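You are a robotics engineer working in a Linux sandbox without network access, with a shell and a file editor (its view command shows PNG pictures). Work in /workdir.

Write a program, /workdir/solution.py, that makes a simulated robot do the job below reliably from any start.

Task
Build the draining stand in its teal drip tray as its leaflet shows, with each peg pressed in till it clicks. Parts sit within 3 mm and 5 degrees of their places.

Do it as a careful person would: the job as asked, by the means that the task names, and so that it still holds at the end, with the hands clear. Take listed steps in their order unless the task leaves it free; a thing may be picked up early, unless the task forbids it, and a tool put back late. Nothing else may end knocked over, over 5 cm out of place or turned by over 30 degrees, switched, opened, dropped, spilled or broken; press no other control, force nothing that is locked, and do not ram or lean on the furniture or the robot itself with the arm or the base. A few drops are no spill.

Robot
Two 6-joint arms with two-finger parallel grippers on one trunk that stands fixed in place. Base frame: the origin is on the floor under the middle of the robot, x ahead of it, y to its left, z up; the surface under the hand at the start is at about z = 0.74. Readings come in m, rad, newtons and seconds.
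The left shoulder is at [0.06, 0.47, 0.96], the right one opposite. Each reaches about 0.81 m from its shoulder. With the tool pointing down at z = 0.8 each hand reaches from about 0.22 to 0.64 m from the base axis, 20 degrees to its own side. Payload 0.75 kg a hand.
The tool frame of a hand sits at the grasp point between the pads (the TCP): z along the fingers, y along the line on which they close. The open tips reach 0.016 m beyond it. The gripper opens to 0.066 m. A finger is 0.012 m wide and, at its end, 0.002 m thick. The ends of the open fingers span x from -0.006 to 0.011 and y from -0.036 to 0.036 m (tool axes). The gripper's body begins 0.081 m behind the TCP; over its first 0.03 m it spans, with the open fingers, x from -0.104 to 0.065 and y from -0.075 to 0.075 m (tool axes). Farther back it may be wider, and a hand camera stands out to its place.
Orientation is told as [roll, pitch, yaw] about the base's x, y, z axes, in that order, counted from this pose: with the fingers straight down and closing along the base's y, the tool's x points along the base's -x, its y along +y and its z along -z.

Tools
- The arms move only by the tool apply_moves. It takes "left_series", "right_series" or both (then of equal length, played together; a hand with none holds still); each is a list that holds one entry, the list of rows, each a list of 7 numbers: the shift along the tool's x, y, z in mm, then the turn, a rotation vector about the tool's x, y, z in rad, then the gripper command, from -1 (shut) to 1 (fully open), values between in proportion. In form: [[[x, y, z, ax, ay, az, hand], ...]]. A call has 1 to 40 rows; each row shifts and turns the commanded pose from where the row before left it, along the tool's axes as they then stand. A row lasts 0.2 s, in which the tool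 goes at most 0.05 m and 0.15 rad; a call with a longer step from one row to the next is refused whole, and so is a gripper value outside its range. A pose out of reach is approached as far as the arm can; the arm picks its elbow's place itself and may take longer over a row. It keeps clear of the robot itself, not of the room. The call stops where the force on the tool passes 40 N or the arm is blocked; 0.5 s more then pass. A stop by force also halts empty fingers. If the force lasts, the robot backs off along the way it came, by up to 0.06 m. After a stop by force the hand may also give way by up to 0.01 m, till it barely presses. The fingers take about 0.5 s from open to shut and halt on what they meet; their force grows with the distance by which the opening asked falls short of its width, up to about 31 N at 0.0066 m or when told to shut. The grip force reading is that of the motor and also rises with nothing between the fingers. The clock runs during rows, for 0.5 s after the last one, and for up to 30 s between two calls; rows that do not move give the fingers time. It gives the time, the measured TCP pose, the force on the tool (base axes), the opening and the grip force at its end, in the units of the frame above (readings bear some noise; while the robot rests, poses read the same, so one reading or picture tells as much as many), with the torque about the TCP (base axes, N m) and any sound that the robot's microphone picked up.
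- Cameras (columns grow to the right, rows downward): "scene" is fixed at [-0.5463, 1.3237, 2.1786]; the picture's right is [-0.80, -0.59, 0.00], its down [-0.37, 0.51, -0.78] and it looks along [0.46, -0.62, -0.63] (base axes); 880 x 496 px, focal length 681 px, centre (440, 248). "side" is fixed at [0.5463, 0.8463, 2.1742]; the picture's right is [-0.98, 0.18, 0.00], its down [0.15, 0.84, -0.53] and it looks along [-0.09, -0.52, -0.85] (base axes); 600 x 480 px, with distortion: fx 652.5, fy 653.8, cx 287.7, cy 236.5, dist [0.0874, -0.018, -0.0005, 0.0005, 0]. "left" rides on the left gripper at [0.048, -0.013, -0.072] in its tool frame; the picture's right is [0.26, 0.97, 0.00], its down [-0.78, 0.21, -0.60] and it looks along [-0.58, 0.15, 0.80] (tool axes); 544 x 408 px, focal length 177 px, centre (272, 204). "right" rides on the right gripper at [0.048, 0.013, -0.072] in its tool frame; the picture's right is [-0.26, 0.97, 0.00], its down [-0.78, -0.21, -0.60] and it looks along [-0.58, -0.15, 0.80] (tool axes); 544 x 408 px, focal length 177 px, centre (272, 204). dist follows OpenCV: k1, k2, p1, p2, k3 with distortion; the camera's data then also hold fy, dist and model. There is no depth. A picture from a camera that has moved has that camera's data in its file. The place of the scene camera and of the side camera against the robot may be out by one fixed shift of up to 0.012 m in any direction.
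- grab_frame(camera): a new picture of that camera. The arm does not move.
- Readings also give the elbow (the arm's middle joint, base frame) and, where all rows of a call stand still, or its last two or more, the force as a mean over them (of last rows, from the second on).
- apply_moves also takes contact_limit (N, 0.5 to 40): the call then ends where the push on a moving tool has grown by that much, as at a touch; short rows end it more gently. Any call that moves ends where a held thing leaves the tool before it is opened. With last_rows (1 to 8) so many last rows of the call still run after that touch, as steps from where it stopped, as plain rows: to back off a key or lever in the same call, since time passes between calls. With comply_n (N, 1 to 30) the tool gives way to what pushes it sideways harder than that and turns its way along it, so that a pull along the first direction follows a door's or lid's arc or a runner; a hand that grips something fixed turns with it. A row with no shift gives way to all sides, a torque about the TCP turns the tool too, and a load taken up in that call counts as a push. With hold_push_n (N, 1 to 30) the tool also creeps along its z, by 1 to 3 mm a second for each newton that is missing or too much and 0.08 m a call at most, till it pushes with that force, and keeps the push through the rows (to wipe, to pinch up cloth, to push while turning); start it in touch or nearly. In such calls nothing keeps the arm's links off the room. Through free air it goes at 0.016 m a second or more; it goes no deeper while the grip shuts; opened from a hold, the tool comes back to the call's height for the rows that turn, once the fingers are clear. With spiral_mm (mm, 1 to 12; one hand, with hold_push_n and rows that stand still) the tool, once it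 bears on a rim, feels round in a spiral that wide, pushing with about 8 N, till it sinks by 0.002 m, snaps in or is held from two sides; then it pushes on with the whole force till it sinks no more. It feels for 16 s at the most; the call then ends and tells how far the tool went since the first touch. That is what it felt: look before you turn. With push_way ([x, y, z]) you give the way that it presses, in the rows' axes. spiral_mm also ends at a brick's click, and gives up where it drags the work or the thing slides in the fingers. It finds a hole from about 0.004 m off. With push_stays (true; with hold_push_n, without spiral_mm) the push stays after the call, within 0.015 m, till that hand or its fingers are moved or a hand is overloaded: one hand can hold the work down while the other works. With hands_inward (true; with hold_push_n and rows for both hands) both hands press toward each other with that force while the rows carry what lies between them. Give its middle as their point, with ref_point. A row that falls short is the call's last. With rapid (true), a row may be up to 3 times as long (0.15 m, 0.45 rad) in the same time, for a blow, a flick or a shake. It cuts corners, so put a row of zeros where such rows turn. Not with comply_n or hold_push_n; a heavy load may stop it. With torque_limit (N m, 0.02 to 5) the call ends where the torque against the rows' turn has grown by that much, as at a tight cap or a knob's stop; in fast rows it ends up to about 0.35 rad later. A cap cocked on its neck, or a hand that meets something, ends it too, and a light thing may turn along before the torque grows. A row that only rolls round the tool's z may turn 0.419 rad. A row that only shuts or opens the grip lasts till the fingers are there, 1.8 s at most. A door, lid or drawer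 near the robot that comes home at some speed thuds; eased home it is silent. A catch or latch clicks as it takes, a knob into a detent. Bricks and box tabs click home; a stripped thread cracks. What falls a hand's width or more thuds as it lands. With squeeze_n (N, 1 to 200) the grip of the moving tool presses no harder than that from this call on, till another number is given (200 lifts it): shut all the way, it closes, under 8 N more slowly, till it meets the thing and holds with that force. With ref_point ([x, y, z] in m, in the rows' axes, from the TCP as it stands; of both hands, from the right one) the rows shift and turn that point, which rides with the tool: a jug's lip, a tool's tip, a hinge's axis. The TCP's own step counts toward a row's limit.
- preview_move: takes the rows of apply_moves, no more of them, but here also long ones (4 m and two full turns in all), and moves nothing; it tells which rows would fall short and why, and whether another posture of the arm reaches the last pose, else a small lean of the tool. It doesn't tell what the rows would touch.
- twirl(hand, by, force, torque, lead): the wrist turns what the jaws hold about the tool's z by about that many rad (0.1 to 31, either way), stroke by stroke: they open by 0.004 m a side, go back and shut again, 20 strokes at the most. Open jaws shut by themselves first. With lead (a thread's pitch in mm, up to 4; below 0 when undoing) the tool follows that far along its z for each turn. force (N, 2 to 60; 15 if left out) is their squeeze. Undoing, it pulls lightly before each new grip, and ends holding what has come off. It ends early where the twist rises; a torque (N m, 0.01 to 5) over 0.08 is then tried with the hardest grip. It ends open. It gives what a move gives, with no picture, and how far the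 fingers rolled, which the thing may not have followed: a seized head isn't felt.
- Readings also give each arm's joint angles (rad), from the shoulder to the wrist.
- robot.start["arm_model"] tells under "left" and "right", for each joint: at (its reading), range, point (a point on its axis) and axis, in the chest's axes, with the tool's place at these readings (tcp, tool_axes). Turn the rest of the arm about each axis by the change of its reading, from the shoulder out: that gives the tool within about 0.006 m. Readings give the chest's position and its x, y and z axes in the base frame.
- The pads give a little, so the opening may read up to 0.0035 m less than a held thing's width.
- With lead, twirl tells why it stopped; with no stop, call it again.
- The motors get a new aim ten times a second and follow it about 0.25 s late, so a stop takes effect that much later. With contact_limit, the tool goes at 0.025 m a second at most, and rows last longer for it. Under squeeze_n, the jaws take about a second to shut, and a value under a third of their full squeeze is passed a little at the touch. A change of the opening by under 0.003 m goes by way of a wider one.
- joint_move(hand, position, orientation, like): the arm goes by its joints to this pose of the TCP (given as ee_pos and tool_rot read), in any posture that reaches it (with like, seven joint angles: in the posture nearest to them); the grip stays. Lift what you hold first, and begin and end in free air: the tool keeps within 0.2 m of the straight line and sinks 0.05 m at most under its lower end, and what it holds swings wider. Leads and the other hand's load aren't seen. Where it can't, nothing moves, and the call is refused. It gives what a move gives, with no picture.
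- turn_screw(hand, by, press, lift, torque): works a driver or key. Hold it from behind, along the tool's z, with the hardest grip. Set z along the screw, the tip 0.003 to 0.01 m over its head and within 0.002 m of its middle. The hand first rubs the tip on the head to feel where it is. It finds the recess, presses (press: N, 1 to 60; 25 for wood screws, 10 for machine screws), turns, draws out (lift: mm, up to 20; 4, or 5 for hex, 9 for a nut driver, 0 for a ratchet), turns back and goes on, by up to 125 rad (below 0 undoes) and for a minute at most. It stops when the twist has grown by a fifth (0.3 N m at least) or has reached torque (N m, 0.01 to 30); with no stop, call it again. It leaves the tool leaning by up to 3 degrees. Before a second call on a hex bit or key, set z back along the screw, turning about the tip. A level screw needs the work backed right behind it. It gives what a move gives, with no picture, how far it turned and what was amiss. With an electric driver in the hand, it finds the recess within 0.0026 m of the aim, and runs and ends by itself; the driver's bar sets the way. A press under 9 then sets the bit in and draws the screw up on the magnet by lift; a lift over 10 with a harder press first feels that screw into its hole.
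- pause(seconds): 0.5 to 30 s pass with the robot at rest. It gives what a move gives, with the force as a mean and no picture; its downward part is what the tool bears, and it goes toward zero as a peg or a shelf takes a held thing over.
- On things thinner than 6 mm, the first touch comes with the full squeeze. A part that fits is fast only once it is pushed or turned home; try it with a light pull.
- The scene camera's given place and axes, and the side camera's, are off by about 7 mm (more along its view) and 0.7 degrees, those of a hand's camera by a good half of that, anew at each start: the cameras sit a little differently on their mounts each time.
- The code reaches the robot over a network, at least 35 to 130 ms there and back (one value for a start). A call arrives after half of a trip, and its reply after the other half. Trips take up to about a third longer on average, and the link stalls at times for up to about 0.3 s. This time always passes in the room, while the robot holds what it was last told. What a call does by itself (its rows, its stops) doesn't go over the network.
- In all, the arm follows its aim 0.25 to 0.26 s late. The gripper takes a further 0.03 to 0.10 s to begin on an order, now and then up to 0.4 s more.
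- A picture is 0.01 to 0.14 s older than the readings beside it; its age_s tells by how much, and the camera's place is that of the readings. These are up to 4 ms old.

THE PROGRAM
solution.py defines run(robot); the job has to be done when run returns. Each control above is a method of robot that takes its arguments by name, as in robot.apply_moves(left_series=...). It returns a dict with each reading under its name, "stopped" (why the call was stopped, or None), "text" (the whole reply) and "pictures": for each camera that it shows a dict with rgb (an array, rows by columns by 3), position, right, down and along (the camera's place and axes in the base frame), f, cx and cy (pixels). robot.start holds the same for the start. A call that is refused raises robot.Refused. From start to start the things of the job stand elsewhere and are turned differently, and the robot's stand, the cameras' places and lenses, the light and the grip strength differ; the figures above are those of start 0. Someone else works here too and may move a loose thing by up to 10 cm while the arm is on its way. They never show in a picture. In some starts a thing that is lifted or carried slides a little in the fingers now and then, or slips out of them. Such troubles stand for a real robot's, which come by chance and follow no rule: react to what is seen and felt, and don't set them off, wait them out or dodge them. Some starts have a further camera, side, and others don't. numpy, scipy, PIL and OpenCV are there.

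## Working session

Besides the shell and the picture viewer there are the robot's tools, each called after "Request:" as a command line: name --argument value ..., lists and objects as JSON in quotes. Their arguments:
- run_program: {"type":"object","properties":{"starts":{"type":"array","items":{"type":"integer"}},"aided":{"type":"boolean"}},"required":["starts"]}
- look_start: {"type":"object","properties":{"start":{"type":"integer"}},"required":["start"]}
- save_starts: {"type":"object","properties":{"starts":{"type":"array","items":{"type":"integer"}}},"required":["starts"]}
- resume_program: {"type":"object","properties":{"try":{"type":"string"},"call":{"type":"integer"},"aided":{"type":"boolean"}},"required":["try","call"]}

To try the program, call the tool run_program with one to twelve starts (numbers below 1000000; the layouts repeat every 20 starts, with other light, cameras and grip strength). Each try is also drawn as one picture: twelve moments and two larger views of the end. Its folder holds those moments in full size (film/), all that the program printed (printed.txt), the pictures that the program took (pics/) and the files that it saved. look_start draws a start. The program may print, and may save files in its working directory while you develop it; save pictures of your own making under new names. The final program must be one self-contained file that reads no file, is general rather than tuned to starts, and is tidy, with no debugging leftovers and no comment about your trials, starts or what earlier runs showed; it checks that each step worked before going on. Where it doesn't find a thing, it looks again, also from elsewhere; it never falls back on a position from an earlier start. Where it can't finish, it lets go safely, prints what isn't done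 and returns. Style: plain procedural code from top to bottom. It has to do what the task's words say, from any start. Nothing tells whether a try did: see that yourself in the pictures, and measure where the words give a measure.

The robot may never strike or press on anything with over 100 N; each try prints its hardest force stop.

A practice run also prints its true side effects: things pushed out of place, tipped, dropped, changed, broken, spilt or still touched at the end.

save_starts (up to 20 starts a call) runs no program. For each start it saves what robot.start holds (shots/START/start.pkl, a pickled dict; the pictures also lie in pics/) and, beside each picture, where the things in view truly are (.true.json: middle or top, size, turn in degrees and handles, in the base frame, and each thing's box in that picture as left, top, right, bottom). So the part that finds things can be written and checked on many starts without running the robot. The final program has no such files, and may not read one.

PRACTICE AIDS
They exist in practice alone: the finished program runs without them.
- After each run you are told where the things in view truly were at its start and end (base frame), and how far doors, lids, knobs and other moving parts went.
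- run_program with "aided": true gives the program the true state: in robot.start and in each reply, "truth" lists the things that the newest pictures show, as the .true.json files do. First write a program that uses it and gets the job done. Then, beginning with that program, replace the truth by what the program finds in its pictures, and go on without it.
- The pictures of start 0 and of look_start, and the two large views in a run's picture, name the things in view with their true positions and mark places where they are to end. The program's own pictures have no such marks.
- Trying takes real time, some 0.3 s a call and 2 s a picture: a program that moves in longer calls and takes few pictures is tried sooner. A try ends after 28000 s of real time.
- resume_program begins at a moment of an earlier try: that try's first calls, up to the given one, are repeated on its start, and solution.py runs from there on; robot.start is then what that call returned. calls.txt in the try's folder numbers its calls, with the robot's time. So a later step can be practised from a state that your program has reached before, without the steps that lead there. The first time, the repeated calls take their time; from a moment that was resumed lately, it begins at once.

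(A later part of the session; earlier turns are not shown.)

```bash
cd /workdir; cat src/p3_vision.py
```

```text
# ---------------------------------------------------------------- shapes

def segment(a, b, spacing=0.005):
    """Points along an edge, each with the edge's direction."""
    a, b = np.array(a, float), np.array(b, float)
    count = max(2, int(size(b - a) / spacing))
    along = (np.arange(count) + 1.0) / (count + 1.0)
    return np.c_[a + along[:, None] * (b - a), np.tile(unit(b - a), (count, 1))]


def arc(centre, radius, angles):
    c, s, zero = np.cos(angles), np.sin(angles), np.zeros(len(angles))
    return np.c_[centre + radius * np.c_[c, s, zero], -s, c, zero]


def bar_shape(length, height, notches, depth, notched, holes):
    """Edges and solid boxes of a bar: x along it, z up, origin in its middle."""
    top, floor, side = notched * height / 2, notched * (height / 2 - depth), WIDTH / 2
    cuts = [-length / 2] + [n + s * NOTCH / 2 for n in notches for s in (-1, 1)] + [length / 2]
    profile, boxes = [(-length / 2, -top)], [((-length / 2, -side, -top), (length / 2, side, floor))]
    for i, (a, b) in enumerate(zip(cuts, cuts[1:])):
        profile += [(a, floor if i % 2 else top), (b, floor if i % 2 else top)]
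        if i % 2 == 0:
            boxes.append(((a, -side, -top), (b, side, top)))
    profile.append((length / 2, -top))
    edges = []
    for (x0, z0), (x1, z1) in zip(profile, profile[1:] + profile[:1]):
        edges += [segment((x0, y, z0), (x1, y, z1)) for y in (-side, side)]
        edges.append(segment((x0, -side, z0), (x0, side, z0), 0.003))
    rims = [arc((x, 0, height / 2), HOLE_RADIUS, np.arange(12) * np.pi / 6) for x in holes]
    return dict(edges=np.vstack(edges), rims=np.vstack(rims) if rims else np.zeros((0, 6)),
                boxes=np.sort(np.array(boxes), axis=1))


def tray_shape():
    """The tray's outline, counter-clockwise, with the origin in the middle of its underside."""
    x, y = TRAY_SIZE[:2] / 2
    r = TRAY_CORNER
    edges = [segment((x, r - y, 0), (x, y - r, 0)), segment((x - r, y, 0), (r - x, y, 0)),
             segment((-x, y - r, 0), (-x, r - y, 0)), segment((r - x, -y, 0), (x - r, -y, 0))]
    boxes = [((-x, -y, 0), (x, y, TRAY_FLOOR))]
    for side in (-1, 1):
        boxes += [((side * x, -y, 0), (side * (x - 0.005), y, TRAY_SIZE[2])),
                  ((-x, side * y, 0), (x, side * (y - 0.005), TRAY_SIZE[2]))]
        boxes += [((pocket + side * 0.011, -0.09, 0), (pocket + side * 0.014, 0.09, FENCE_TOP)) for pocket in POCKETS]
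    boxes = np.sort(np.array(boxes), axis=1)
    return dict(edges=np.vstack(edges), boxes=boxes, solids=boxes)


def peg_shape(length):
    """A peg stands along z with the origin at its tip."""
    r = PEG_RADIUS * 0.9
    return dict(boxes=np.array([((-r, -r, TENON), (r, r, length)), ((-r / 2, -r / 2, 0), (r / 2, r / 2, TENON))]))


def with_bounds(shape):
    low, high = shape['boxes'][:, 0].min(0), shape['boxes'][:, 1].max(0)
    return {'solids': [(low, high)], **shape, 'bounds': (low, high), 'radius': size(high - low) / 2}


SHAPES = {kind: with_bounds(shape) for kind, shape in {
    'tray': tray_shape(),
    'leaflet': dict(boxes=np.array([((0, -0.215, -0.02), (0.15, 0.215, 0.305))])),
    'holder': dict(boxes=np.array([((-0.122, -0.048, 0), (0.122, 0.048, 0.028))])),
    'unseen back': dict(boxes=np.array([((0, -0.25, 0), (0.2, 0.3, 0.28))])),
    'unseen side': dict(boxes=np.array([((0.25, -0.5, 0), (0.7, -0.2, 0.15))])),
    **{kind: bar_shape(**sizes) for kind, sizes in BARS.items()},
    **{kind: peg_shape(length) for kind, length in PEGS.items()}}.items()}
PLAIN, TEAL_EDGE, DARK_TO_LIGHT = range(3)


def hidden(thing, eye, points, shrink=0.0):
    """Which points the thing's boxes hide from the eye."""
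    back = inverse(thing['pose'])
    start = carry(back, eye)
    rays = (carry(back, points) - start)[:, None]
    rays = np.where(np.abs(rays) < 1e-9, 1e-9, rays)
    boxes = SHAPES[thing['kind']]['boxes']
    a, b = (boxes[:, 0] + shrink - start) / rays, (boxes[:, 1] - shrink - start) / rays
    enter, leave = np.minimum(a, b).max(2), np.maximum(a, b).min(2)
    return ((enter < leave) & (enter < 1) & (leave > 0)).any(1)


def middle(thing):
    return carry(thing['pose'], np.mean(SHAPES[thing['kind']]['bounds'], 0))


def in_between(other, eye, thing):
    """Whether the other thing may hide some of the thing from the eye."""
    rays = [middle(each) - eye for each in (other, thing)]
    spans = [SHAPES[each['kind']]['radius'] / size(ray) for each, ray in zip((other, thing), rays)]
    return max(spans) > 0.7 or size(unit(rays[0]) - unit(rays[1])) < 1.2 * sum(spans)


def peg_outline(length, eye):
    """The flanks and rims of a peg that are seen from the eye, given in the peg's axes."""
    facing, edges = np.arctan2(eye[1], eye[0]), []
    for radius, low, high in ((PEG_RADIUS, TENON, length), (TENON_RADIUS, 0.004, TENON * (eye[2] < TENON) + 0.008 * (eye[2] >= TENON))):
        graze = np.arccos(min(radius / size(eye[:2]), 1))
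        for x, y, _ in arc((0, 0, 0), radius, facing + np.array([graze, -graze]))[:, :3]:
            edges.append(segment((x, y, low), (x, y, high)))
    round_about = facing + np.arange(-5.5, 6) * np.pi / 6
    edges.append(arc((0, 0, length), PEG_RADIUS, round_about if eye[2] > length + 0.01 else round_about[4:8]))
    edges.append(arc((0, 0, TENON), PEG_RADIUS, round_about[4:8]))
    return np.vstack(edges)


def tray_outline(eye):
    """The tray's silhouette and the upper edges of those sides of the fences that face a near eye."""
    rim = SHAPES['tray']['edges'].copy()
    outward = np.cross(rim[:, 3:], UP)
    distance = ((rim[:, :3] - eye) * outward).sum(1)
    wall = TRAY_WALL[((distance[:, None] + TRAY_WALL[:, 0]) / (eye[2] - TRAY_WALL[:, 1])).argmax(1)]
    rim[:, :3] += outward * wall[:, :1] + UP * wall[:, 1:]
    fences = [np.zeros((0, 6))]
    for pocket in POCKETS:
        for step in np.array([(1, 0, 0), (-1, 0, 0), (0, 1, 0), (0, -1, 0)]):
            ridge = (pocket, 0, FENCE_TOP) + step * POCKET_HALF
            aside = (eye - ridge) @ step
            facing = step * (1 if aside > 0.15 * eye[2] else -1)
            along = np.cross(facing, UP) * (POCKET_HALF - 0.004)
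            fences.append(segment(ridge + 0.0011 * facing - along, ridge + 0.0011 * facing + along))
    fences = np.vstack(fences)
    fences = fences[size(fences[:, :3] - eye) < 0.3]
    return np.vstack([rim, fences]), np.r_[np.full(len(rim), TEAL_EDGE), np.full(len(fences), DARK_TO_LIGHT)]


def outline(thing, eye):
    """The thing's edges as seen from the eye: points with directions in its own axes, and their sorts."""
    kind, shape = thing['kind'], SHAPES[thing['kind']]
    local = carry(inverse(thing['pose']), eye)
    if kind == 'tray':
        return tray_outline(local)
    if kind in PEGS:
        edges = peg_outline(PEGS[kind], local)
        edges = edges[edges[:, 2] > 0.02 * thing.get('sunk', 0)]
        return edges, np.full(len(edges), PLAIN)
    edges = np.vstack([shape['edges'], shape['rims']])
    sorts = np.r_[np.full(len(shape['edges']), PLAIN), np.full(len(shape['rims']), DARK_TO_LIGHT)]
    shown = ~hidden(thing, eye, carry(thing['pose'], edges[:, :3]), shrink=0.00005)
    return edges[shown], sorts[shown]


# ---------------------------------------------------------------- pictures

def finger_mask(arm):
    """Where the hand's own fingers may be in its camera's picture."""
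    mask = np.zeros(arm['lens']['shape'], np.uint8)
    for finger in np.split(hand_balls(arm['opening'])[:2 * len(FINGER), :3], 2):
        pixels = project(dict(arm['lens'], pose=eye_in_tool(arm)), finger)
        hull = cv2.convexHull(pixels[pixels[:, 0] > -5e3].astype(np.int32))
        cv2.polylines(cv2.fillConvexPoly(mask, hull, 1), [hull], True, 1, 24)
    mask[-24:] = 1
    return mask > 0


def make_view(picture, arm=None):
    """A picture made ready for measuring, with a mask of what the dark robot leaves free."""
    image = cv2.GaussianBlur(picture['rgb'].astype(np.float32), (0, 0), 0.7)
    image /= np.percentile(image.max(2), 85)
    red, green, blue = np.moveaxis(cv2.GaussianBlur(image, (0, 0), 1.0), 2, 0)
    bright = np.maximum(np.maximum(red, green), blue)
    view = dict(lens_of(picture), image=image, pose=camera_pose(picture))
    grey = np.minimum(np.minimum(red, green), blue) > 0.75 * bright
    dark = bright < (0.16 if arm is None else np.where(finger_mask(arm), np.where(grey, 0.55, 0.33), 0.16))
    dark = cv2.morphologyEx(dark.astype(np.uint8), cv2.MORPH_OPEN, np.ones((5, 5), np.uint8))
    _, patches, stats, _ = cv2.connectedComponentsWithStats(dark)
    robot = (dark > 0) & (stats[:, cv2.CC_STAT_AREA] > 600)[patches]
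    free = cv2.distanceTransform(np.pad(~robot, 1).astype(np.uint8), cv2.DIST_L2, 3)[1:-1, 1:-1]
    teal = ((np.minimum(green, 1.15 * blue) - red) / (green + red + 0.05) > 0.22).astype(np.float32)
    view.update(free=free, teal=teal)
    if arm is not None:
        view['arm'] = arm
        view['q'] = joints_for(arm, view['pose'] @ inverse(arm['mount']), NO_ERRORS)
        place_view(view)
    return view


def place_view(view):
    view['pose'] = tool_pose(view['arm'], view['q']) @ eye_in_tool(view['arm'])


def project(view, points):
    """Pixels of points; those behind the camera land outside the picture."""
    local = carry(inverse(view['pose']), points)
    depth = local[..., 2:]
    return np.where(depth > 0.01, local[..., :2] / np.maximum(depth, 0.01) * view['f'] + view['centre'], -1e4)


def sample(image, pixels):
    grid = np.ascontiguousarray(pixels, np.float32)
    grid = grid.reshape(len(grid), -1, 2)
    values = cv2.remap(image, grid, None, cv2.INTER_LINEAR, borderMode=cv2.BORDER_CONSTANT)
    return values.reshape(pixels.shape[:-1] + image.shape[2:])


# ---------------------------------------------------------------- fitting edges

def edge_pixels(thing, view, edges):
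    """Where edge points lie in the picture, and the edges' normals there."""
    pixels = project(view, carry(thing['pose'], edges[:, :3]))
    along = unit(project(view, carry(thing['pose'], edges[:, :3] + 1e-4 * edges[:, 3:])) - pixels)
    return pixels, along[:, ::-1] * (-1, 1)


def edge_marks(thing, view, others):
    """The edge points that this view should show clearly, and their sorts."""
    eye = view['pose'][:3, 3]
    edges, sorts = outline(thing, eye)
    points = carry(thing['pose'], edges[:, :3])
    pixels, normals = edge_pixels(thing, view, edges)
    keep = (sample(view['free'], pixels) > 4) & (size(points - eye) < 0.6)
    for other in others:
        if keep.any() and in_between(other, eye, thing):
            keep[keep] = ~hidden(other, eye, points[keep], shrink=-0.001)
    edges, sorts, pixels, normals = (a[keep] for a in (edges, sorts, pixels, normals))
    i, j = cKDTree(pixels).query_pairs(5.5, output_type='ndarray').T
    crowded = ((np.abs(((pixels[i] - pixels[j]) * normals[i]).sum(1)) < 2.5)
               & (size(np.cross(edges[i, :3] - edges[j, :3], edges[i, 3:])) > 0.003)
               & (np.abs((normals[i] * normals[j]).sum(1)) > 0.8))
    keep = ~np.isin(np.arange(len(edges)), np.r_[i[crowded], j[crowded]]) | (sorts != PLAIN)
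    return edges[keep], sorts[keep]


def find_edges(view, sorts, pixels, normals, reach):
    """For each mark, how far along its normal the picture's edge lies, and how sharp that edge is."""
    step = 0.5 if reach < 10 else 1.0
    offsets = np.arange(-reach - 2 * step, reach + 2.5 * step, step)
    line = pixels[:, None] + offsets[:, None] * normals[:, None]
    aside = 1.3 * normals[:, None, ::-1] * (-1, 1) * (sorts != DARK_TO_LIGHT)[:, None, None]
    colours = sum(sample(view['image'], line + k * aside) for k in (-1, 0, 1)) / 3
    slope = (colours[:, 2:] - colours[:, :-2]) / (2 * step)
    sharp = np.linalg.norm(slope, axis=2) / np.sqrt(3)
    sharp[sorts == TEAL_EDGE] = (slope @ (1, -0.5, -0.5))[sorts == TEAL_EDGE]
    sharp[sorts == DARK_TO_LIGHT] = slope.mean(2)[sorts == DARK_TO_LIGHT]
    before, middle, after = sharp[:, :-2], sharp[:, 1:-1], sharp[:, 2:]
    offsets = offsets[2:-2]
    peaks = (middle >= before) & (middle > after) & (sample(view['free'], line[:, 2:-2]) > 3)
    rim = sorts == TEAL_EDGE
    if rim.any():
        inside = sample(view['teal'], line[rim, 2:-2] - 2.5 * normals[rim, None])
        beyond = sample(view['image'], line[rim, 2:-2] + 2.5 * normals[rim, None])
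        peaks[rim] &= (inside > 0.5) & (beyond[..., 0] > 0.35) & (beyond[..., 0] > 1.1 * beyond[..., 1])
    merit = np.where(peaks, np.sqrt(np.maximum(middle, 0)), 0) * np.exp(-0.5 * (offsets / reach) ** 2)
    best = np.arange(len(pixels)), merit.argmax(1)
    bend = np.minimum(before[best] + after[best] - 2 * middle[best], -1e-9)
    found = offsets[best[1]] + step * np.clip(0.5 * (before[best] - after[best]) / bend, -1, 1)
    return found, np.where(peaks[best], middle[best], 0)


def spread_about(frame, spread):
    """A spread of shifts and turns about a frame in a thing, as a matrix in the thing's own axes."""
    matrix = np.kron(np.eye(2), frame[:3, :3])
    matrix[:3, 3:] = np.cross(frame[:3, 3], frame[:3, :3].T).T
    return matrix * spread


def measure_edges(thing, view, others, reach, frame):
    """For each mark: how a step of the frame moves it across its edge, how far off it is, and its weight."""
    edges, sorts = edge_marks(thing, view, others)
    if len(edges) == 0:
        return np.zeros((0, 8))
    pixels, normals = edge_pixels(thing, view, edges)
    found, sharp = find_edges(view, sorts, pixels, normals, reach)
    points, relative = carry(inverse(frame) @ thing['pose'], edges[:, :3]), inverse(view['pose']) @ frame
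    local = carry(relative, points)
    pull = np.c_[normals, -(normals * local[:, :2]).sum(1) / local[:, 2]] * view['f'] / local[:, 2:] @ relative[:3, :3]
    weights = np.clip((sharp - np.where(sorts == TEAL_EDGE, 0.02, 0.006)) / 0.025, 0, 1)
    weights *= (sorts != DARK_TO_LIGHT) | (reach < 8)
    return np.c_[pull, np.cross(points, pull), found, weights]


def fit(thing, views, spread, reaches=(5, 3, 2, 2), others=(), riders=()):
    """Moves a copy of the thing, and of the riders with it, till the edges meet the pictures'. spread is how far
    it may be off. The copy also tells the share of edges met, their number and the pose's information."""
    prior, group = thing['pose'], [thing, *riders]
    others = [other for other in others if not any(other is member for member in group)]
    spread = np.diag(spread) if np.ndim(spread) == 1 else spread
    stiffness = np.linalg.inv(spread @ spread.T)
    thing = dict(thing, met=0.0, marks=0, information=np.zeros((6, 6)))
    for reach in reaches:
        copies = [dict(member, pose=thing['pose'] @ inverse(prior) @ member['pose']) for member in group]
        marks = [measure_edges(copy, view, others + copies[:i] + copies[i + 1:], reach, thing['pose'])
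                 for view in views for i, copy in enumerate(copies)]
        marks = np.vstack([np.zeros((0, 8)), *marks])
        if len(marks) == 0:
            return dict(thing, met=0.0, marks=0)
        rows, misses, weights = marks[:, :6], marks[:, 6], marks[:, 7]
        scale = 4.0 * min(1.0, 40 * np.sqrt(len(views)) / max(weights.sum(), 1.0))
        drift, step = difference(prior, thing['pose']), np.zeros(6)
        for width in np.geomspace(reach, max(0.5, reach / 6), 5):
            trust = scale * weights / (1 + ((misses - rows @ step) / width) ** 2) ** 2
            information = rows.T @ (rows * trust[:, None])
            step = np.linalg.solve(information + stiffness, rows.T @ (trust * misses) - stiffness @ drift)
        left = misses - rows @ step
        thing.update(pose=moved(thing['pose'], step), information=information, marks=len(left),
                     met=float(np.mean((np.abs(left) < 0.9) * np.minimum(2 * weights, 1))))
    return thing
```

```bash
cd /workdir; cat src/p4_finding.py src/p5_parts.py src/p6_looking.py
```

```text
# ---------------------------------------------------------------- the tray and the arms' errors

def plan_pixels(view, corner, size, cell, height):
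    """Pixels of the cells of a level grid; its rows run along y and its columns along x."""
    x, y = np.meshgrid(corner[0] + cell * np.arange(size[0]), corner[1] + cell * np.arange(size[1]))
    return project(view, np.dstack([x, y, np.full(x.shape, height)]))


def spot_tray(views):
    """The tray, roughly, as the rectangle that best covers what is teal on the table; or None."""
    corner, size, cell = np.array([0.05, -0.55]), (200, 275), 0.004
    votes = np.zeros(size[::-1], np.float32)
    for view in views:
        pixels = plan_pixels(view, corner, size, cell, TABLE + 0.009)
        red, green, _ = np.moveaxis(sample(view['image'], pixels), 2, 0)
        bare = (red > 0.3) & (red > 0.75 * green)
        votes += (sample(view['teal'], pixels) - 0.7 * bare) * (sample(view['free'], pixels) > 2)
    x, y = np.meshgrid(*[cell * np.arange(-46, 47)] * 2)
    best = (0.0, None)
    for yaw in np.radians(np.arange(-90, 90, 2)):
        u, v = x * np.cos(yaw) + y * np.sin(yaw), y * np.cos(yaw) - x * np.sin(yaw)
        cover = (np.abs(u) < TRAY_SIZE[0] / 2) & (np.abs(v) < TRAY_SIZE[1] / 2)
        score = cv2.filter2D(votes, -1, (cover / cover.sum()).astype(np.float32), borderType=cv2.BORDER_CONSTANT)
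        _, top, _, at = cv2.minMaxLoc(score)
        if top > best[0]:
            best = (top, flat_pose(*(corner + cell * np.array(at)), TABLE, yaw))
    return dict(kind='tray', pose=best[1]) if best[0] > 0.1 else None


def sight_tray(view, guess):
    """The tray's pose before one camera, whatever the arm's errors, with a matrix that whitens its error."""
    loose = (0.04, 0.04, 0.02, 0.08, 0.08, 0.15)
    reaches = (25, 16, 10, 6, 3, 2, 2)
    found = fit(guess, [view], loose, reaches)
    if found['met'] < 0.6:
        spotted = spot_tray([view])
        if spotted is not None:
            found = max(found, fit(spotted, [view], loose, reaches), key=lambda tray: tray['met'])
    if found['met'] < 0.4 or found['marks'] < 50:
        return None
    if found['pose'][:2, 0] @ guess['pose'][:2, 0] < 0:
        half_turn = np.diag([-1.0, -1, 1, -1, -1, 1])
        found.update(pose=found['pose'] @ pose(turn=spin(2, np.pi)),
                     information=half_turn @ found['information'] @ half_turn)
    spread = np.linalg.inv(found['information'] + np.diag(np.array(loose) ** -2.0))
    spread += np.diag(np.array([0.0004] * 3 + [0.0012] * 3) ** 2)
    return dict(view=view, relative=inverse(view['pose']) @ found['pose'], pose=found['pose'],
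                whiten=np.linalg.inv(np.linalg.cholesky(spread)))


ERROR_SPREAD = np.array([0.003] * 3 + [0.01, 0.01, 0.03] + [0.02, 0.02, 0.07, 0.05, 0.07]
                        + [0.006] * 3 + [0.005] * 3)


def error_effect(arm, q, errors, point):
    """The camera's pose, and how each of the arm's errors shifts and turns what it sees at a point."""
    tool, axes, pivots = chain(arm, q, errors)
    eye = tool @ eye_in_tool(arm, errors)
    turns = np.vstack([np.zeros((3, 3)), np.eye(3), axes[1:], np.zeros((3, 3)), eye[:3, :3].T])
    pivots = np.vstack([np.tile(arm['shoulder'], (6, 1)), pivots[1:], np.tile(eye[:3, 3], (6, 1))])
    shifts = np.cross(turns, point - pivots)
    shifts[:3], shifts[11:14] = np.eye(3), eye[:3, :3].T
    return eye, np.c_[shifts, turns].T


def solve_errors(sightings, moved_at):
    """Both arms' errors from their sightings of the tray, which may have been moved before one of them."""
    errors = np.zeros((2, 17))
    trays = np.array([(*s['pose'][:2, 3], heading(s['pose'])) for s in (sightings[0], sightings[-1])])
    stiffness = np.r_[np.tile(ERROR_SPREAD, 2), np.full(6, 10.0)] ** -2.0
    for width in (100, 30, 10, 5, 3, 3, 3):
        normal, pull, misses = np.diag(stiffness), -stiffness * np.r_[errors.ravel(), np.zeros(6)], []
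        for i, sighting in enumerate(sightings):
            view, side, spell = sighting['view'], HANDS.index(sighting['view']['arm']['hand']), int(i >= moved_at)
            tray = flat_pose(*trays[spell, :2], TABLE, trays[spell, 2])
            eye, effect = error_effect(view['arm'], view['q'], errors[side], tray[:3, 3])
            rows = np.zeros((6, 40))
            rows[:, 17 * side:17 * side + 17] = effect
            rows[:, 34 + 3 * spell:37 + 3 * spell] = -np.eye(6)[:, (0, 1, 5)]
            rows = sighting['whiten'] @ np.kron(np.eye(2), tray[:3, :3].T) @ rows
            miss = sighting['whiten'] @ difference(eye @ sighting['relative'], tray)
            misses.append(np.linalg.norm(miss))
            weight = 1 / (1 + (misses[-1] / width) ** 2)
            normal, pull = normal + weight * rows.T @ rows, pull + weight * rows.T @ miss
        step = np.linalg.solve(normal, pull)
        errors, trays = errors + step[:34].reshape(2, 17), trays + step[34:].reshape(2, 3)
    misses = np.array(misses)
    return dict(errors=errors, tray=flat_pose(*trays[1, :2], TABLE, trays[1, 2]), misses=misses, moved_at=moved_at,
                cost=9 * np.log1p((misses / 3) ** 2).sum() + ((errors / ERROR_SPREAD) ** 2).sum())



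# ---------------------------------------------------------------- finding parts

CELL = 0.002
PLAN = np.mgrid[0.12:0.86:CELL, -0.56:0.66:CELL].T
HALF_TURN = np.radians(np.arange(0, 180, 2))
LYING = (0.012, 0.008, 0.008, 0.2, 0.08, 0.05)
STANDING = (0.006, 0.006, 0.003, 0.01, 0.01, 0.001)


def plan_view(views, height, layer=lambda view: view['image']):
    """A layer of the pictures as seen from above at one height, blended."""
    points = np.dstack([PLAN, np.full(PLAN.shape[:2], height)]).astype(np.float32)
    total, weights = 0, 0
    for view in views:
        pixels, rays = project(view, points), view['pose'][:3, 3].astype(np.float32) - points
        weight = (sample(view['free'], pixels) > 2) * rays[..., 2] ** 2 * 0.01 / (rays ** 2).sum(2) ** 2.5
        total, weights = total + np.atleast_3d(sample(layer(view), pixels)) * weight[..., None], weights + weight
    return (total / (weights[..., None] + 1e-3)).astype(np.float32)


def search_plan(image, yaws, rate):
    """For each cell, the best rating over all headings, and that heading. rate is handed a function
    that gives the image's means over a box at (u, v) of some length and width, in the turned axes."""
    rows, columns = image.shape[:2]
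    best, best_yaw = np.full((rows, columns), -np.inf), np.zeros((rows, columns))
    for yaw in yaws:
        c, s = abs(np.cos(yaw)), abs(np.sin(yaw))
        extent = (int(columns * c + rows * s), int(columns * s + rows * c))
        warp = cv2.getRotationMatrix2D((columns / 2, rows / 2), np.degrees(yaw), 1)
        warp[:, 2] += (np.array(extent) - (columns, rows)) / 2
        turned = cv2.warpAffine(image, warp, extent, borderMode=cv2.BORDER_REPLICATE)

        def mean(u, v, length, width):
            box = tuple(2 * int(side / CELL / 2) + 1 for side in (length, width))
            return np.roll(cv2.blur(turned, box), (-round(v / CELL), -round(u / CELL)), (0, 1))

        rating = cv2.warpAffine(rate(mean), warp, (columns, rows), flags=cv2.INTER_LINEAR | cv2.WARP_INVERSE_MAP)
        best_yaw[rating > best] = yaw
        best = np.maximum(best, rating)
    return best, best_yaw


def peaks(rating, yaws, least, length, width, count):
    """The best cells as (rating, x, y, heading), each ruling out a strip around itself."""
    rating, found = rating.copy(), []
    while len(found) < count and rating.max() > least:
        cell = np.unravel_index(rating.argmax(), rating.shape)
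        found.append((rating[cell], *PLAN[cell], yaws[cell]))
        local = np.abs((PLAN - PLAN[cell]) @ spin(2, yaws[cell])[:2, :2])
        rating[(local[..., 0] < length / 2) & (local[..., 1] < width / 2)] = -np.inf
    return found


def find_leaflet(views):
    """The leaflet, by the line where its white foot meets the table; or None."""
    image = plan_view(views, TABLE + 0.002)
    white = np.clip(4 * (image.min(2) / (image.max(2) + 0.15) - 0.42), 0, 1) * (image.min(2) > 0.35)

    def rate(mean):
        beside = mean(0.012, 0.235, 0.014, 0.03) + mean(0.012, -0.235, 0.014, 0.03)
        return mean(0.009, 0, 0.012, 0.41) - mean(-0.009, 0, 0.012, 0.41) - 0.15 * beside

    rating, yaws = search_plan(white.astype(np.float32), np.radians(np.arange(-50, 51)), rate)
    rating[(PLAN[..., 0] < 0.4) | (np.abs(PLAN[..., 1]) > 0.4)] = 0
    for rated, x, y, yaw in peaks(rating, yaws, 0.35, 1, 1, 1):
        return dict(kind='leaflet', pose=flat_pose(x, y, TABLE, yaw) @ pose(turn=spin(1, 0.46)), met=rated)
    return None


def best_views(thing, views, count):
    points = carry(thing['pose'], np.linspace(*SHAPES[thing['kind']]['bounds'], 7))
    worth = [np.mean((sample(view['free'], project(view, points)) > 4) / size(points - view['pose'][:3, 3]) ** 2)
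             for view in views]
    return [views[i] for i in np.argsort(worth)[::-1][:count] if worth[i] > 0]


def overlaps(thing, others):
    points = carry(thing['pose'], load_balls(thing['kind'], np.eye(4))[:, :3])
    return any((box_gaps(other, points) < 0.001).sum() > 3 for other in others if other['kind'] != 'tray')


def choose(guesses, wanted, others, least):
    """The guesses that fit best, of the kinds wanted and not where something else is."""
    wanted, chosen = list(wanted), []
    for guess in sorted(guesses, key=lambda guess: (0.5 - guess['met']) * SHAPES[guess['kind']]['radius']):
        if guess['met'] > least and not overlaps(guess, others + chosen) and guess['kind'] in wanted:
            wanted.remove(guess['kind'])
            chosen.append(guess)
    return chosen


def find_standing_pegs(views, wanted, others):
    """Pegs in the holder show as spots that no picture sees blue."""
    def blue(view):
        return (view['image'][..., 2] > 0.95 * view['image'][..., 0]).astype(np.float32) * (1 - view['teal'])

    share = (plan_view(views, PEG_FOOT + 0.022, blue) + plan_view(views, PEG_FOOT + 0.032, blue))[..., 0] / 2
    around = np.min([np.roll(cv2.blur(share, (5, 5)), shift, (0, 1))
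                     for shift in ((9, 0), (-9, 0), (0, 9), (0, -9))], 0)
    rating = 0.5 * around + 0.5 * cv2.blur(share, (19, 19)) - 2.5 * cv2.blur(share, (3, 3))
    guesses = []
    for _, x, y, _ in peaks(rating, np.zeros(rating.shape), 0.1, 0.04, 0.04, 14):
        for kind in PEGS:
            guess = dict(kind=kind, pose=pose((x, y, PEG_FOOT)), sunk=True)
            guesses.append(fit(guess, best_views(guess, views, 10), STANDING, (4, 2, 2), others))
    return choose(guesses, wanted, others, 0.5)


def spread_of(thing, spread):
    """A spread given along and across a part's length, put in the order of its own axes."""
    return np.array(spread)[[2, 1, 0, 5, 4, 3]] if thing['kind'] in PEGS else np.array(spread)


def resting_poses(kind, x, y, top, yaw):
    """The ways in which a part may lie with the middle of its upper side there."""
    if kind in PEGS:
        return [flat_pose(x, y, top - PEG_RADIUS, yaw + turn) @ pose(turn=spin(1, np.pi / 2))
                @ pose((0, 0, -(PEGS[kind] + TENON) / 2)) for turn in (0, np.pi)]
    return [flat_pose(x, y, top - (WIDTH if roll % 2 else BARS[kind]['height']) / 2, yaw)
            @ pose(turn=spin(0, roll * np.pi / 2)) for roll in range(4)]


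def find_lying(views, wanted, others):
    """Parts that lie about show from above as bright strips with darker borders."""
    lengths = {kind: PEGS[kind] - TENON if kind in PEGS else BARS[kind]['length'] for kind in wanted}
    tops = (0.020, 0.027, 0.035) if all(kind in BARS for kind in wanted) else (0.012, 0.020, 0.028, 0.036, 0.05)
    images = np.array([plan_view(views, TABLE + top) for top in tops])
    wooden = np.array([cv2.blur(image[..., 0] - 1.15 * image[..., 2], (3, 3)) > 0.05 for image in images])
    guesses = []
    for length in sorted(set(lengths.values()), reverse=True):
        kinds = [kind for kind in lengths if lengths[kind] == length]
        width, border = (0.008, 0.010) if kinds[0] in PEGS else (0.016, 0.016)

        def rate(mean):
            halves = [(u, mean(u, 0, length / 2 - 0.004, width)) for u in (-length / 4, length / 4)]
            sides = sum(np.tanh(5 * (inside - mean(u, v, length / 2, 0.004)))
                        for u, inside in halves for v in (-border, border))
            ends = sum(np.tanh(5 * (mean(u - 0.006 * np.sign(u), 0, 0.004, width)
                                    - mean(u + 0.006 * np.sign(u), 0, 0.004, width))) for u in (-length / 2, length / 2))
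            return (sides + 0.7 * ends) / 5.4

        ratings, yaws = np.swapaxes([search_plan(np.log(image[..., 0] + 0.05), HALF_TURN, rate)
                                     for image in images], 0, 1)
        ratings *= wooden
        level = ratings.argmax(0)
        tried = 0
        for rated, x, y, yaw in peaks(ratings.max(0), np.take_along_axis(yaws, level[None], 0)[0], 0.3, 1.2 * length, 0.03, 30):
            top = TABLE + tops[level.flat[size(PLAN - (x, y)).argmin()]]
            ways = [dict(kind=kind, pose=T) for kind in kinds for T in resting_poses(kind, x, y, top, yaw)]
            if tried < 8 and not overlaps(ways[0], others + [guess for guess in guesses if guess['met'] > 0.8]):
                near = best_views(ways[0], views, 6)
                guesses += [fit(way, near, spread_of(way, LYING), (6, 4, 2, 2), others) for way in ways]
                tried += 1
    return choose(guesses, wanted, others, 0.6)


# ---------------------------------------------------------------- looking around

def look(arm):
    picture = WORLD['robot'].grab_frame(camera=arm['hand'])['pictures'][arm['hand']]
    return make_view(picture, arm)


def viewpoints(arm, points, lowest, count=400):
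    """Clear postures with the hand somewhere over the points."""
    chance, tries = WORLD['chance'], 30 * count
    places = chance.uniform([*(points.min(0)[:2] - 0.12), lowest], [*(points.max(0)[:2] + 0.12), lowest + 0.16], (tries, 3))
    turns = rotation(chance.normal(0, (0.35, 0.35, 0), (tries, 3))) @ spin(2, chance.uniform(-np.pi, np.pi, tries))
    q = joints_for(arm, pose(places, turns @ DOWN))
    q = q[(room(q) > 0.08) & (np.abs(q[:, 3]) < 1.4) & (places[:, 0] > 0.17) & (np.abs(places[:, 1] - 0.05) < 0.52)]
    return q[:2 * count][clearance(arm, q[:2 * count]) > 0.035][:count]


def sight_quality(arm, q, points):
    """How well the hand's camera sees each point from each posture: near, steep and past the fingers."""
    eyes = tool_pose(arm, q) @ eye_in_tool(arm)
    free = cv2.erode(np.pad(~finger_mask(arm), 1).astype(np.float32), np.ones((15, 15)))[1:-1, 1:-1]
    rays = eyes[:, None, :3, 3] - points
    shown = sample(free, project(dict(arm['lens'], pose=eyes), points))
    return shown * np.maximum(unit(rays)[..., 2], 0) * (0.22 / np.maximum(size(rays), 0.19)) ** 2


def visit(arm, postures):
    """Takes a picture from each of the postures that can be reached, nearest first."""
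    postures = list(postures)
    while postures:
        goal = postures.pop(int(np.argmin([size((q - arm['q']) * (2, 2, 1, 1, 1, 0.7)) for q in postures])))
        if find_route(arm, goal) is not None:
            travel(arm, goal)
            yield look(arm)


def survey(arm, points, count, lowest=0.86):
    """Pictures that together show the points well."""
    q = viewpoints(arm, points, lowest)
    if len(q) == 0:
        return []
    quality, seen, chosen = sight_quality(arm, q, points), np.zeros(len(points)), []
    for _ in range(min(count, len(q))):
        gain = -np.exp(-(seen + quality)).sum(1)
        gain[chosen] = -np.inf
        chosen.append(int(gain.argmax()))
        seen += quality[chosen[-1]]
    return list(visit(arm, q[chosen]))


def table_points(x, y):
    grid = np.mgrid[x[0]:x[1]:0.03, y[0]:y[1]:0.03].reshape(2, -1).T
    return np.c_[grid, np.full(len(grid), TABLE + 0.02)]


def park(arm):
    """Takes the hand up and to its own side."""
    side = np.sign(arm['shoulder'][1])
    goal = joints_for(arm, pose((0.29, 0.44 * side, 1.02), DOWN))
    if np.abs(goal - arm['q']).max() > 0.1:
        travel(arm, goal)


def telling_postures(arm, tray, count):
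    """Postures from which sightings of the tray tell most about the arm's errors."""
    rim = carry(tray['pose'], SHAPES['tray']['edges'][::6, :3])
    q = viewpoints(arm, rim, 0.87, 1500)
    quality = sight_quality(arm, q, rim)
    worth = quality.mean(1) * (quality > 0).mean(1) ** 3
    best = np.argsort(-worth)[:len(q) // 4]
    effects = np.array([error_effect(arm, each, arm['errors'], tray['pose'][:3, 3])[1] for each in q[best]])
    effects = np.concatenate([effects, np.tile(-np.eye(6)[:, (0, 1, 5)], (len(best), 1, 1))], 2)
    effects *= np.sqrt(worth[best, None, None]) / np.array([0.0005] * 3 + [0.002] * 3)[:, None]
    gains, known, chosen = np.swapaxes(effects, 1, 2) @ effects, np.diag(np.r_[ERROR_SPREAD, 1, 1, 1] ** -2.0), []
    for _ in range(count):
        merit = np.linalg.slogdet(known + gains)[1]
        merit[chosen] = -np.inf
        chosen.append(int(merit.argmax()))
        known = known + gains[chosen[-1]]
    return q[best[chosen]]


def calibrate(tray):
    """Measures both arms' errors on the tray and returns the pictures taken since it last moved."""
    sightings = []
    for arm in ARMS.values():
        park(partner(arm))
        for count in (5, 7, 5, 5):
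            for view in visit(arm, telling_postures(arm, tray, count)):
                sighting = sight_tray(view, tray)
                sightings += [sighting] if sighting else []
            if not sightings:
                continue
            result = solve_errors(sightings, 0)
            if (result['misses'] > 6).sum() > 1:
                result = min((solve_errors(sightings, at) for at in range(len(sightings))), key=lambda r: r['cost'])
            tray['pose'] = result['tray']
            for each, errors in zip(ARMS.values(), result['errors']):
                each['errors'] = errors
            if sum(s['view']['arm'] is arm and miss < 6 for s, miss in zip(sightings, result['misses'])) >= 10:
                break
        else:
            raise Trouble('the %s arm could not measure itself on the tray' % arm['hand'])
    views = [sighting['view'] for sighting in sightings[result['moved_at']:]]
    for view in views:
        place_view(view)
    note('calibration', result['moved_at'], result['misses'], result['errors'] * 1000, tray['pose'][:2, 3] * 1000, np.degrees(heading(tray['pose'])))
    return views
```

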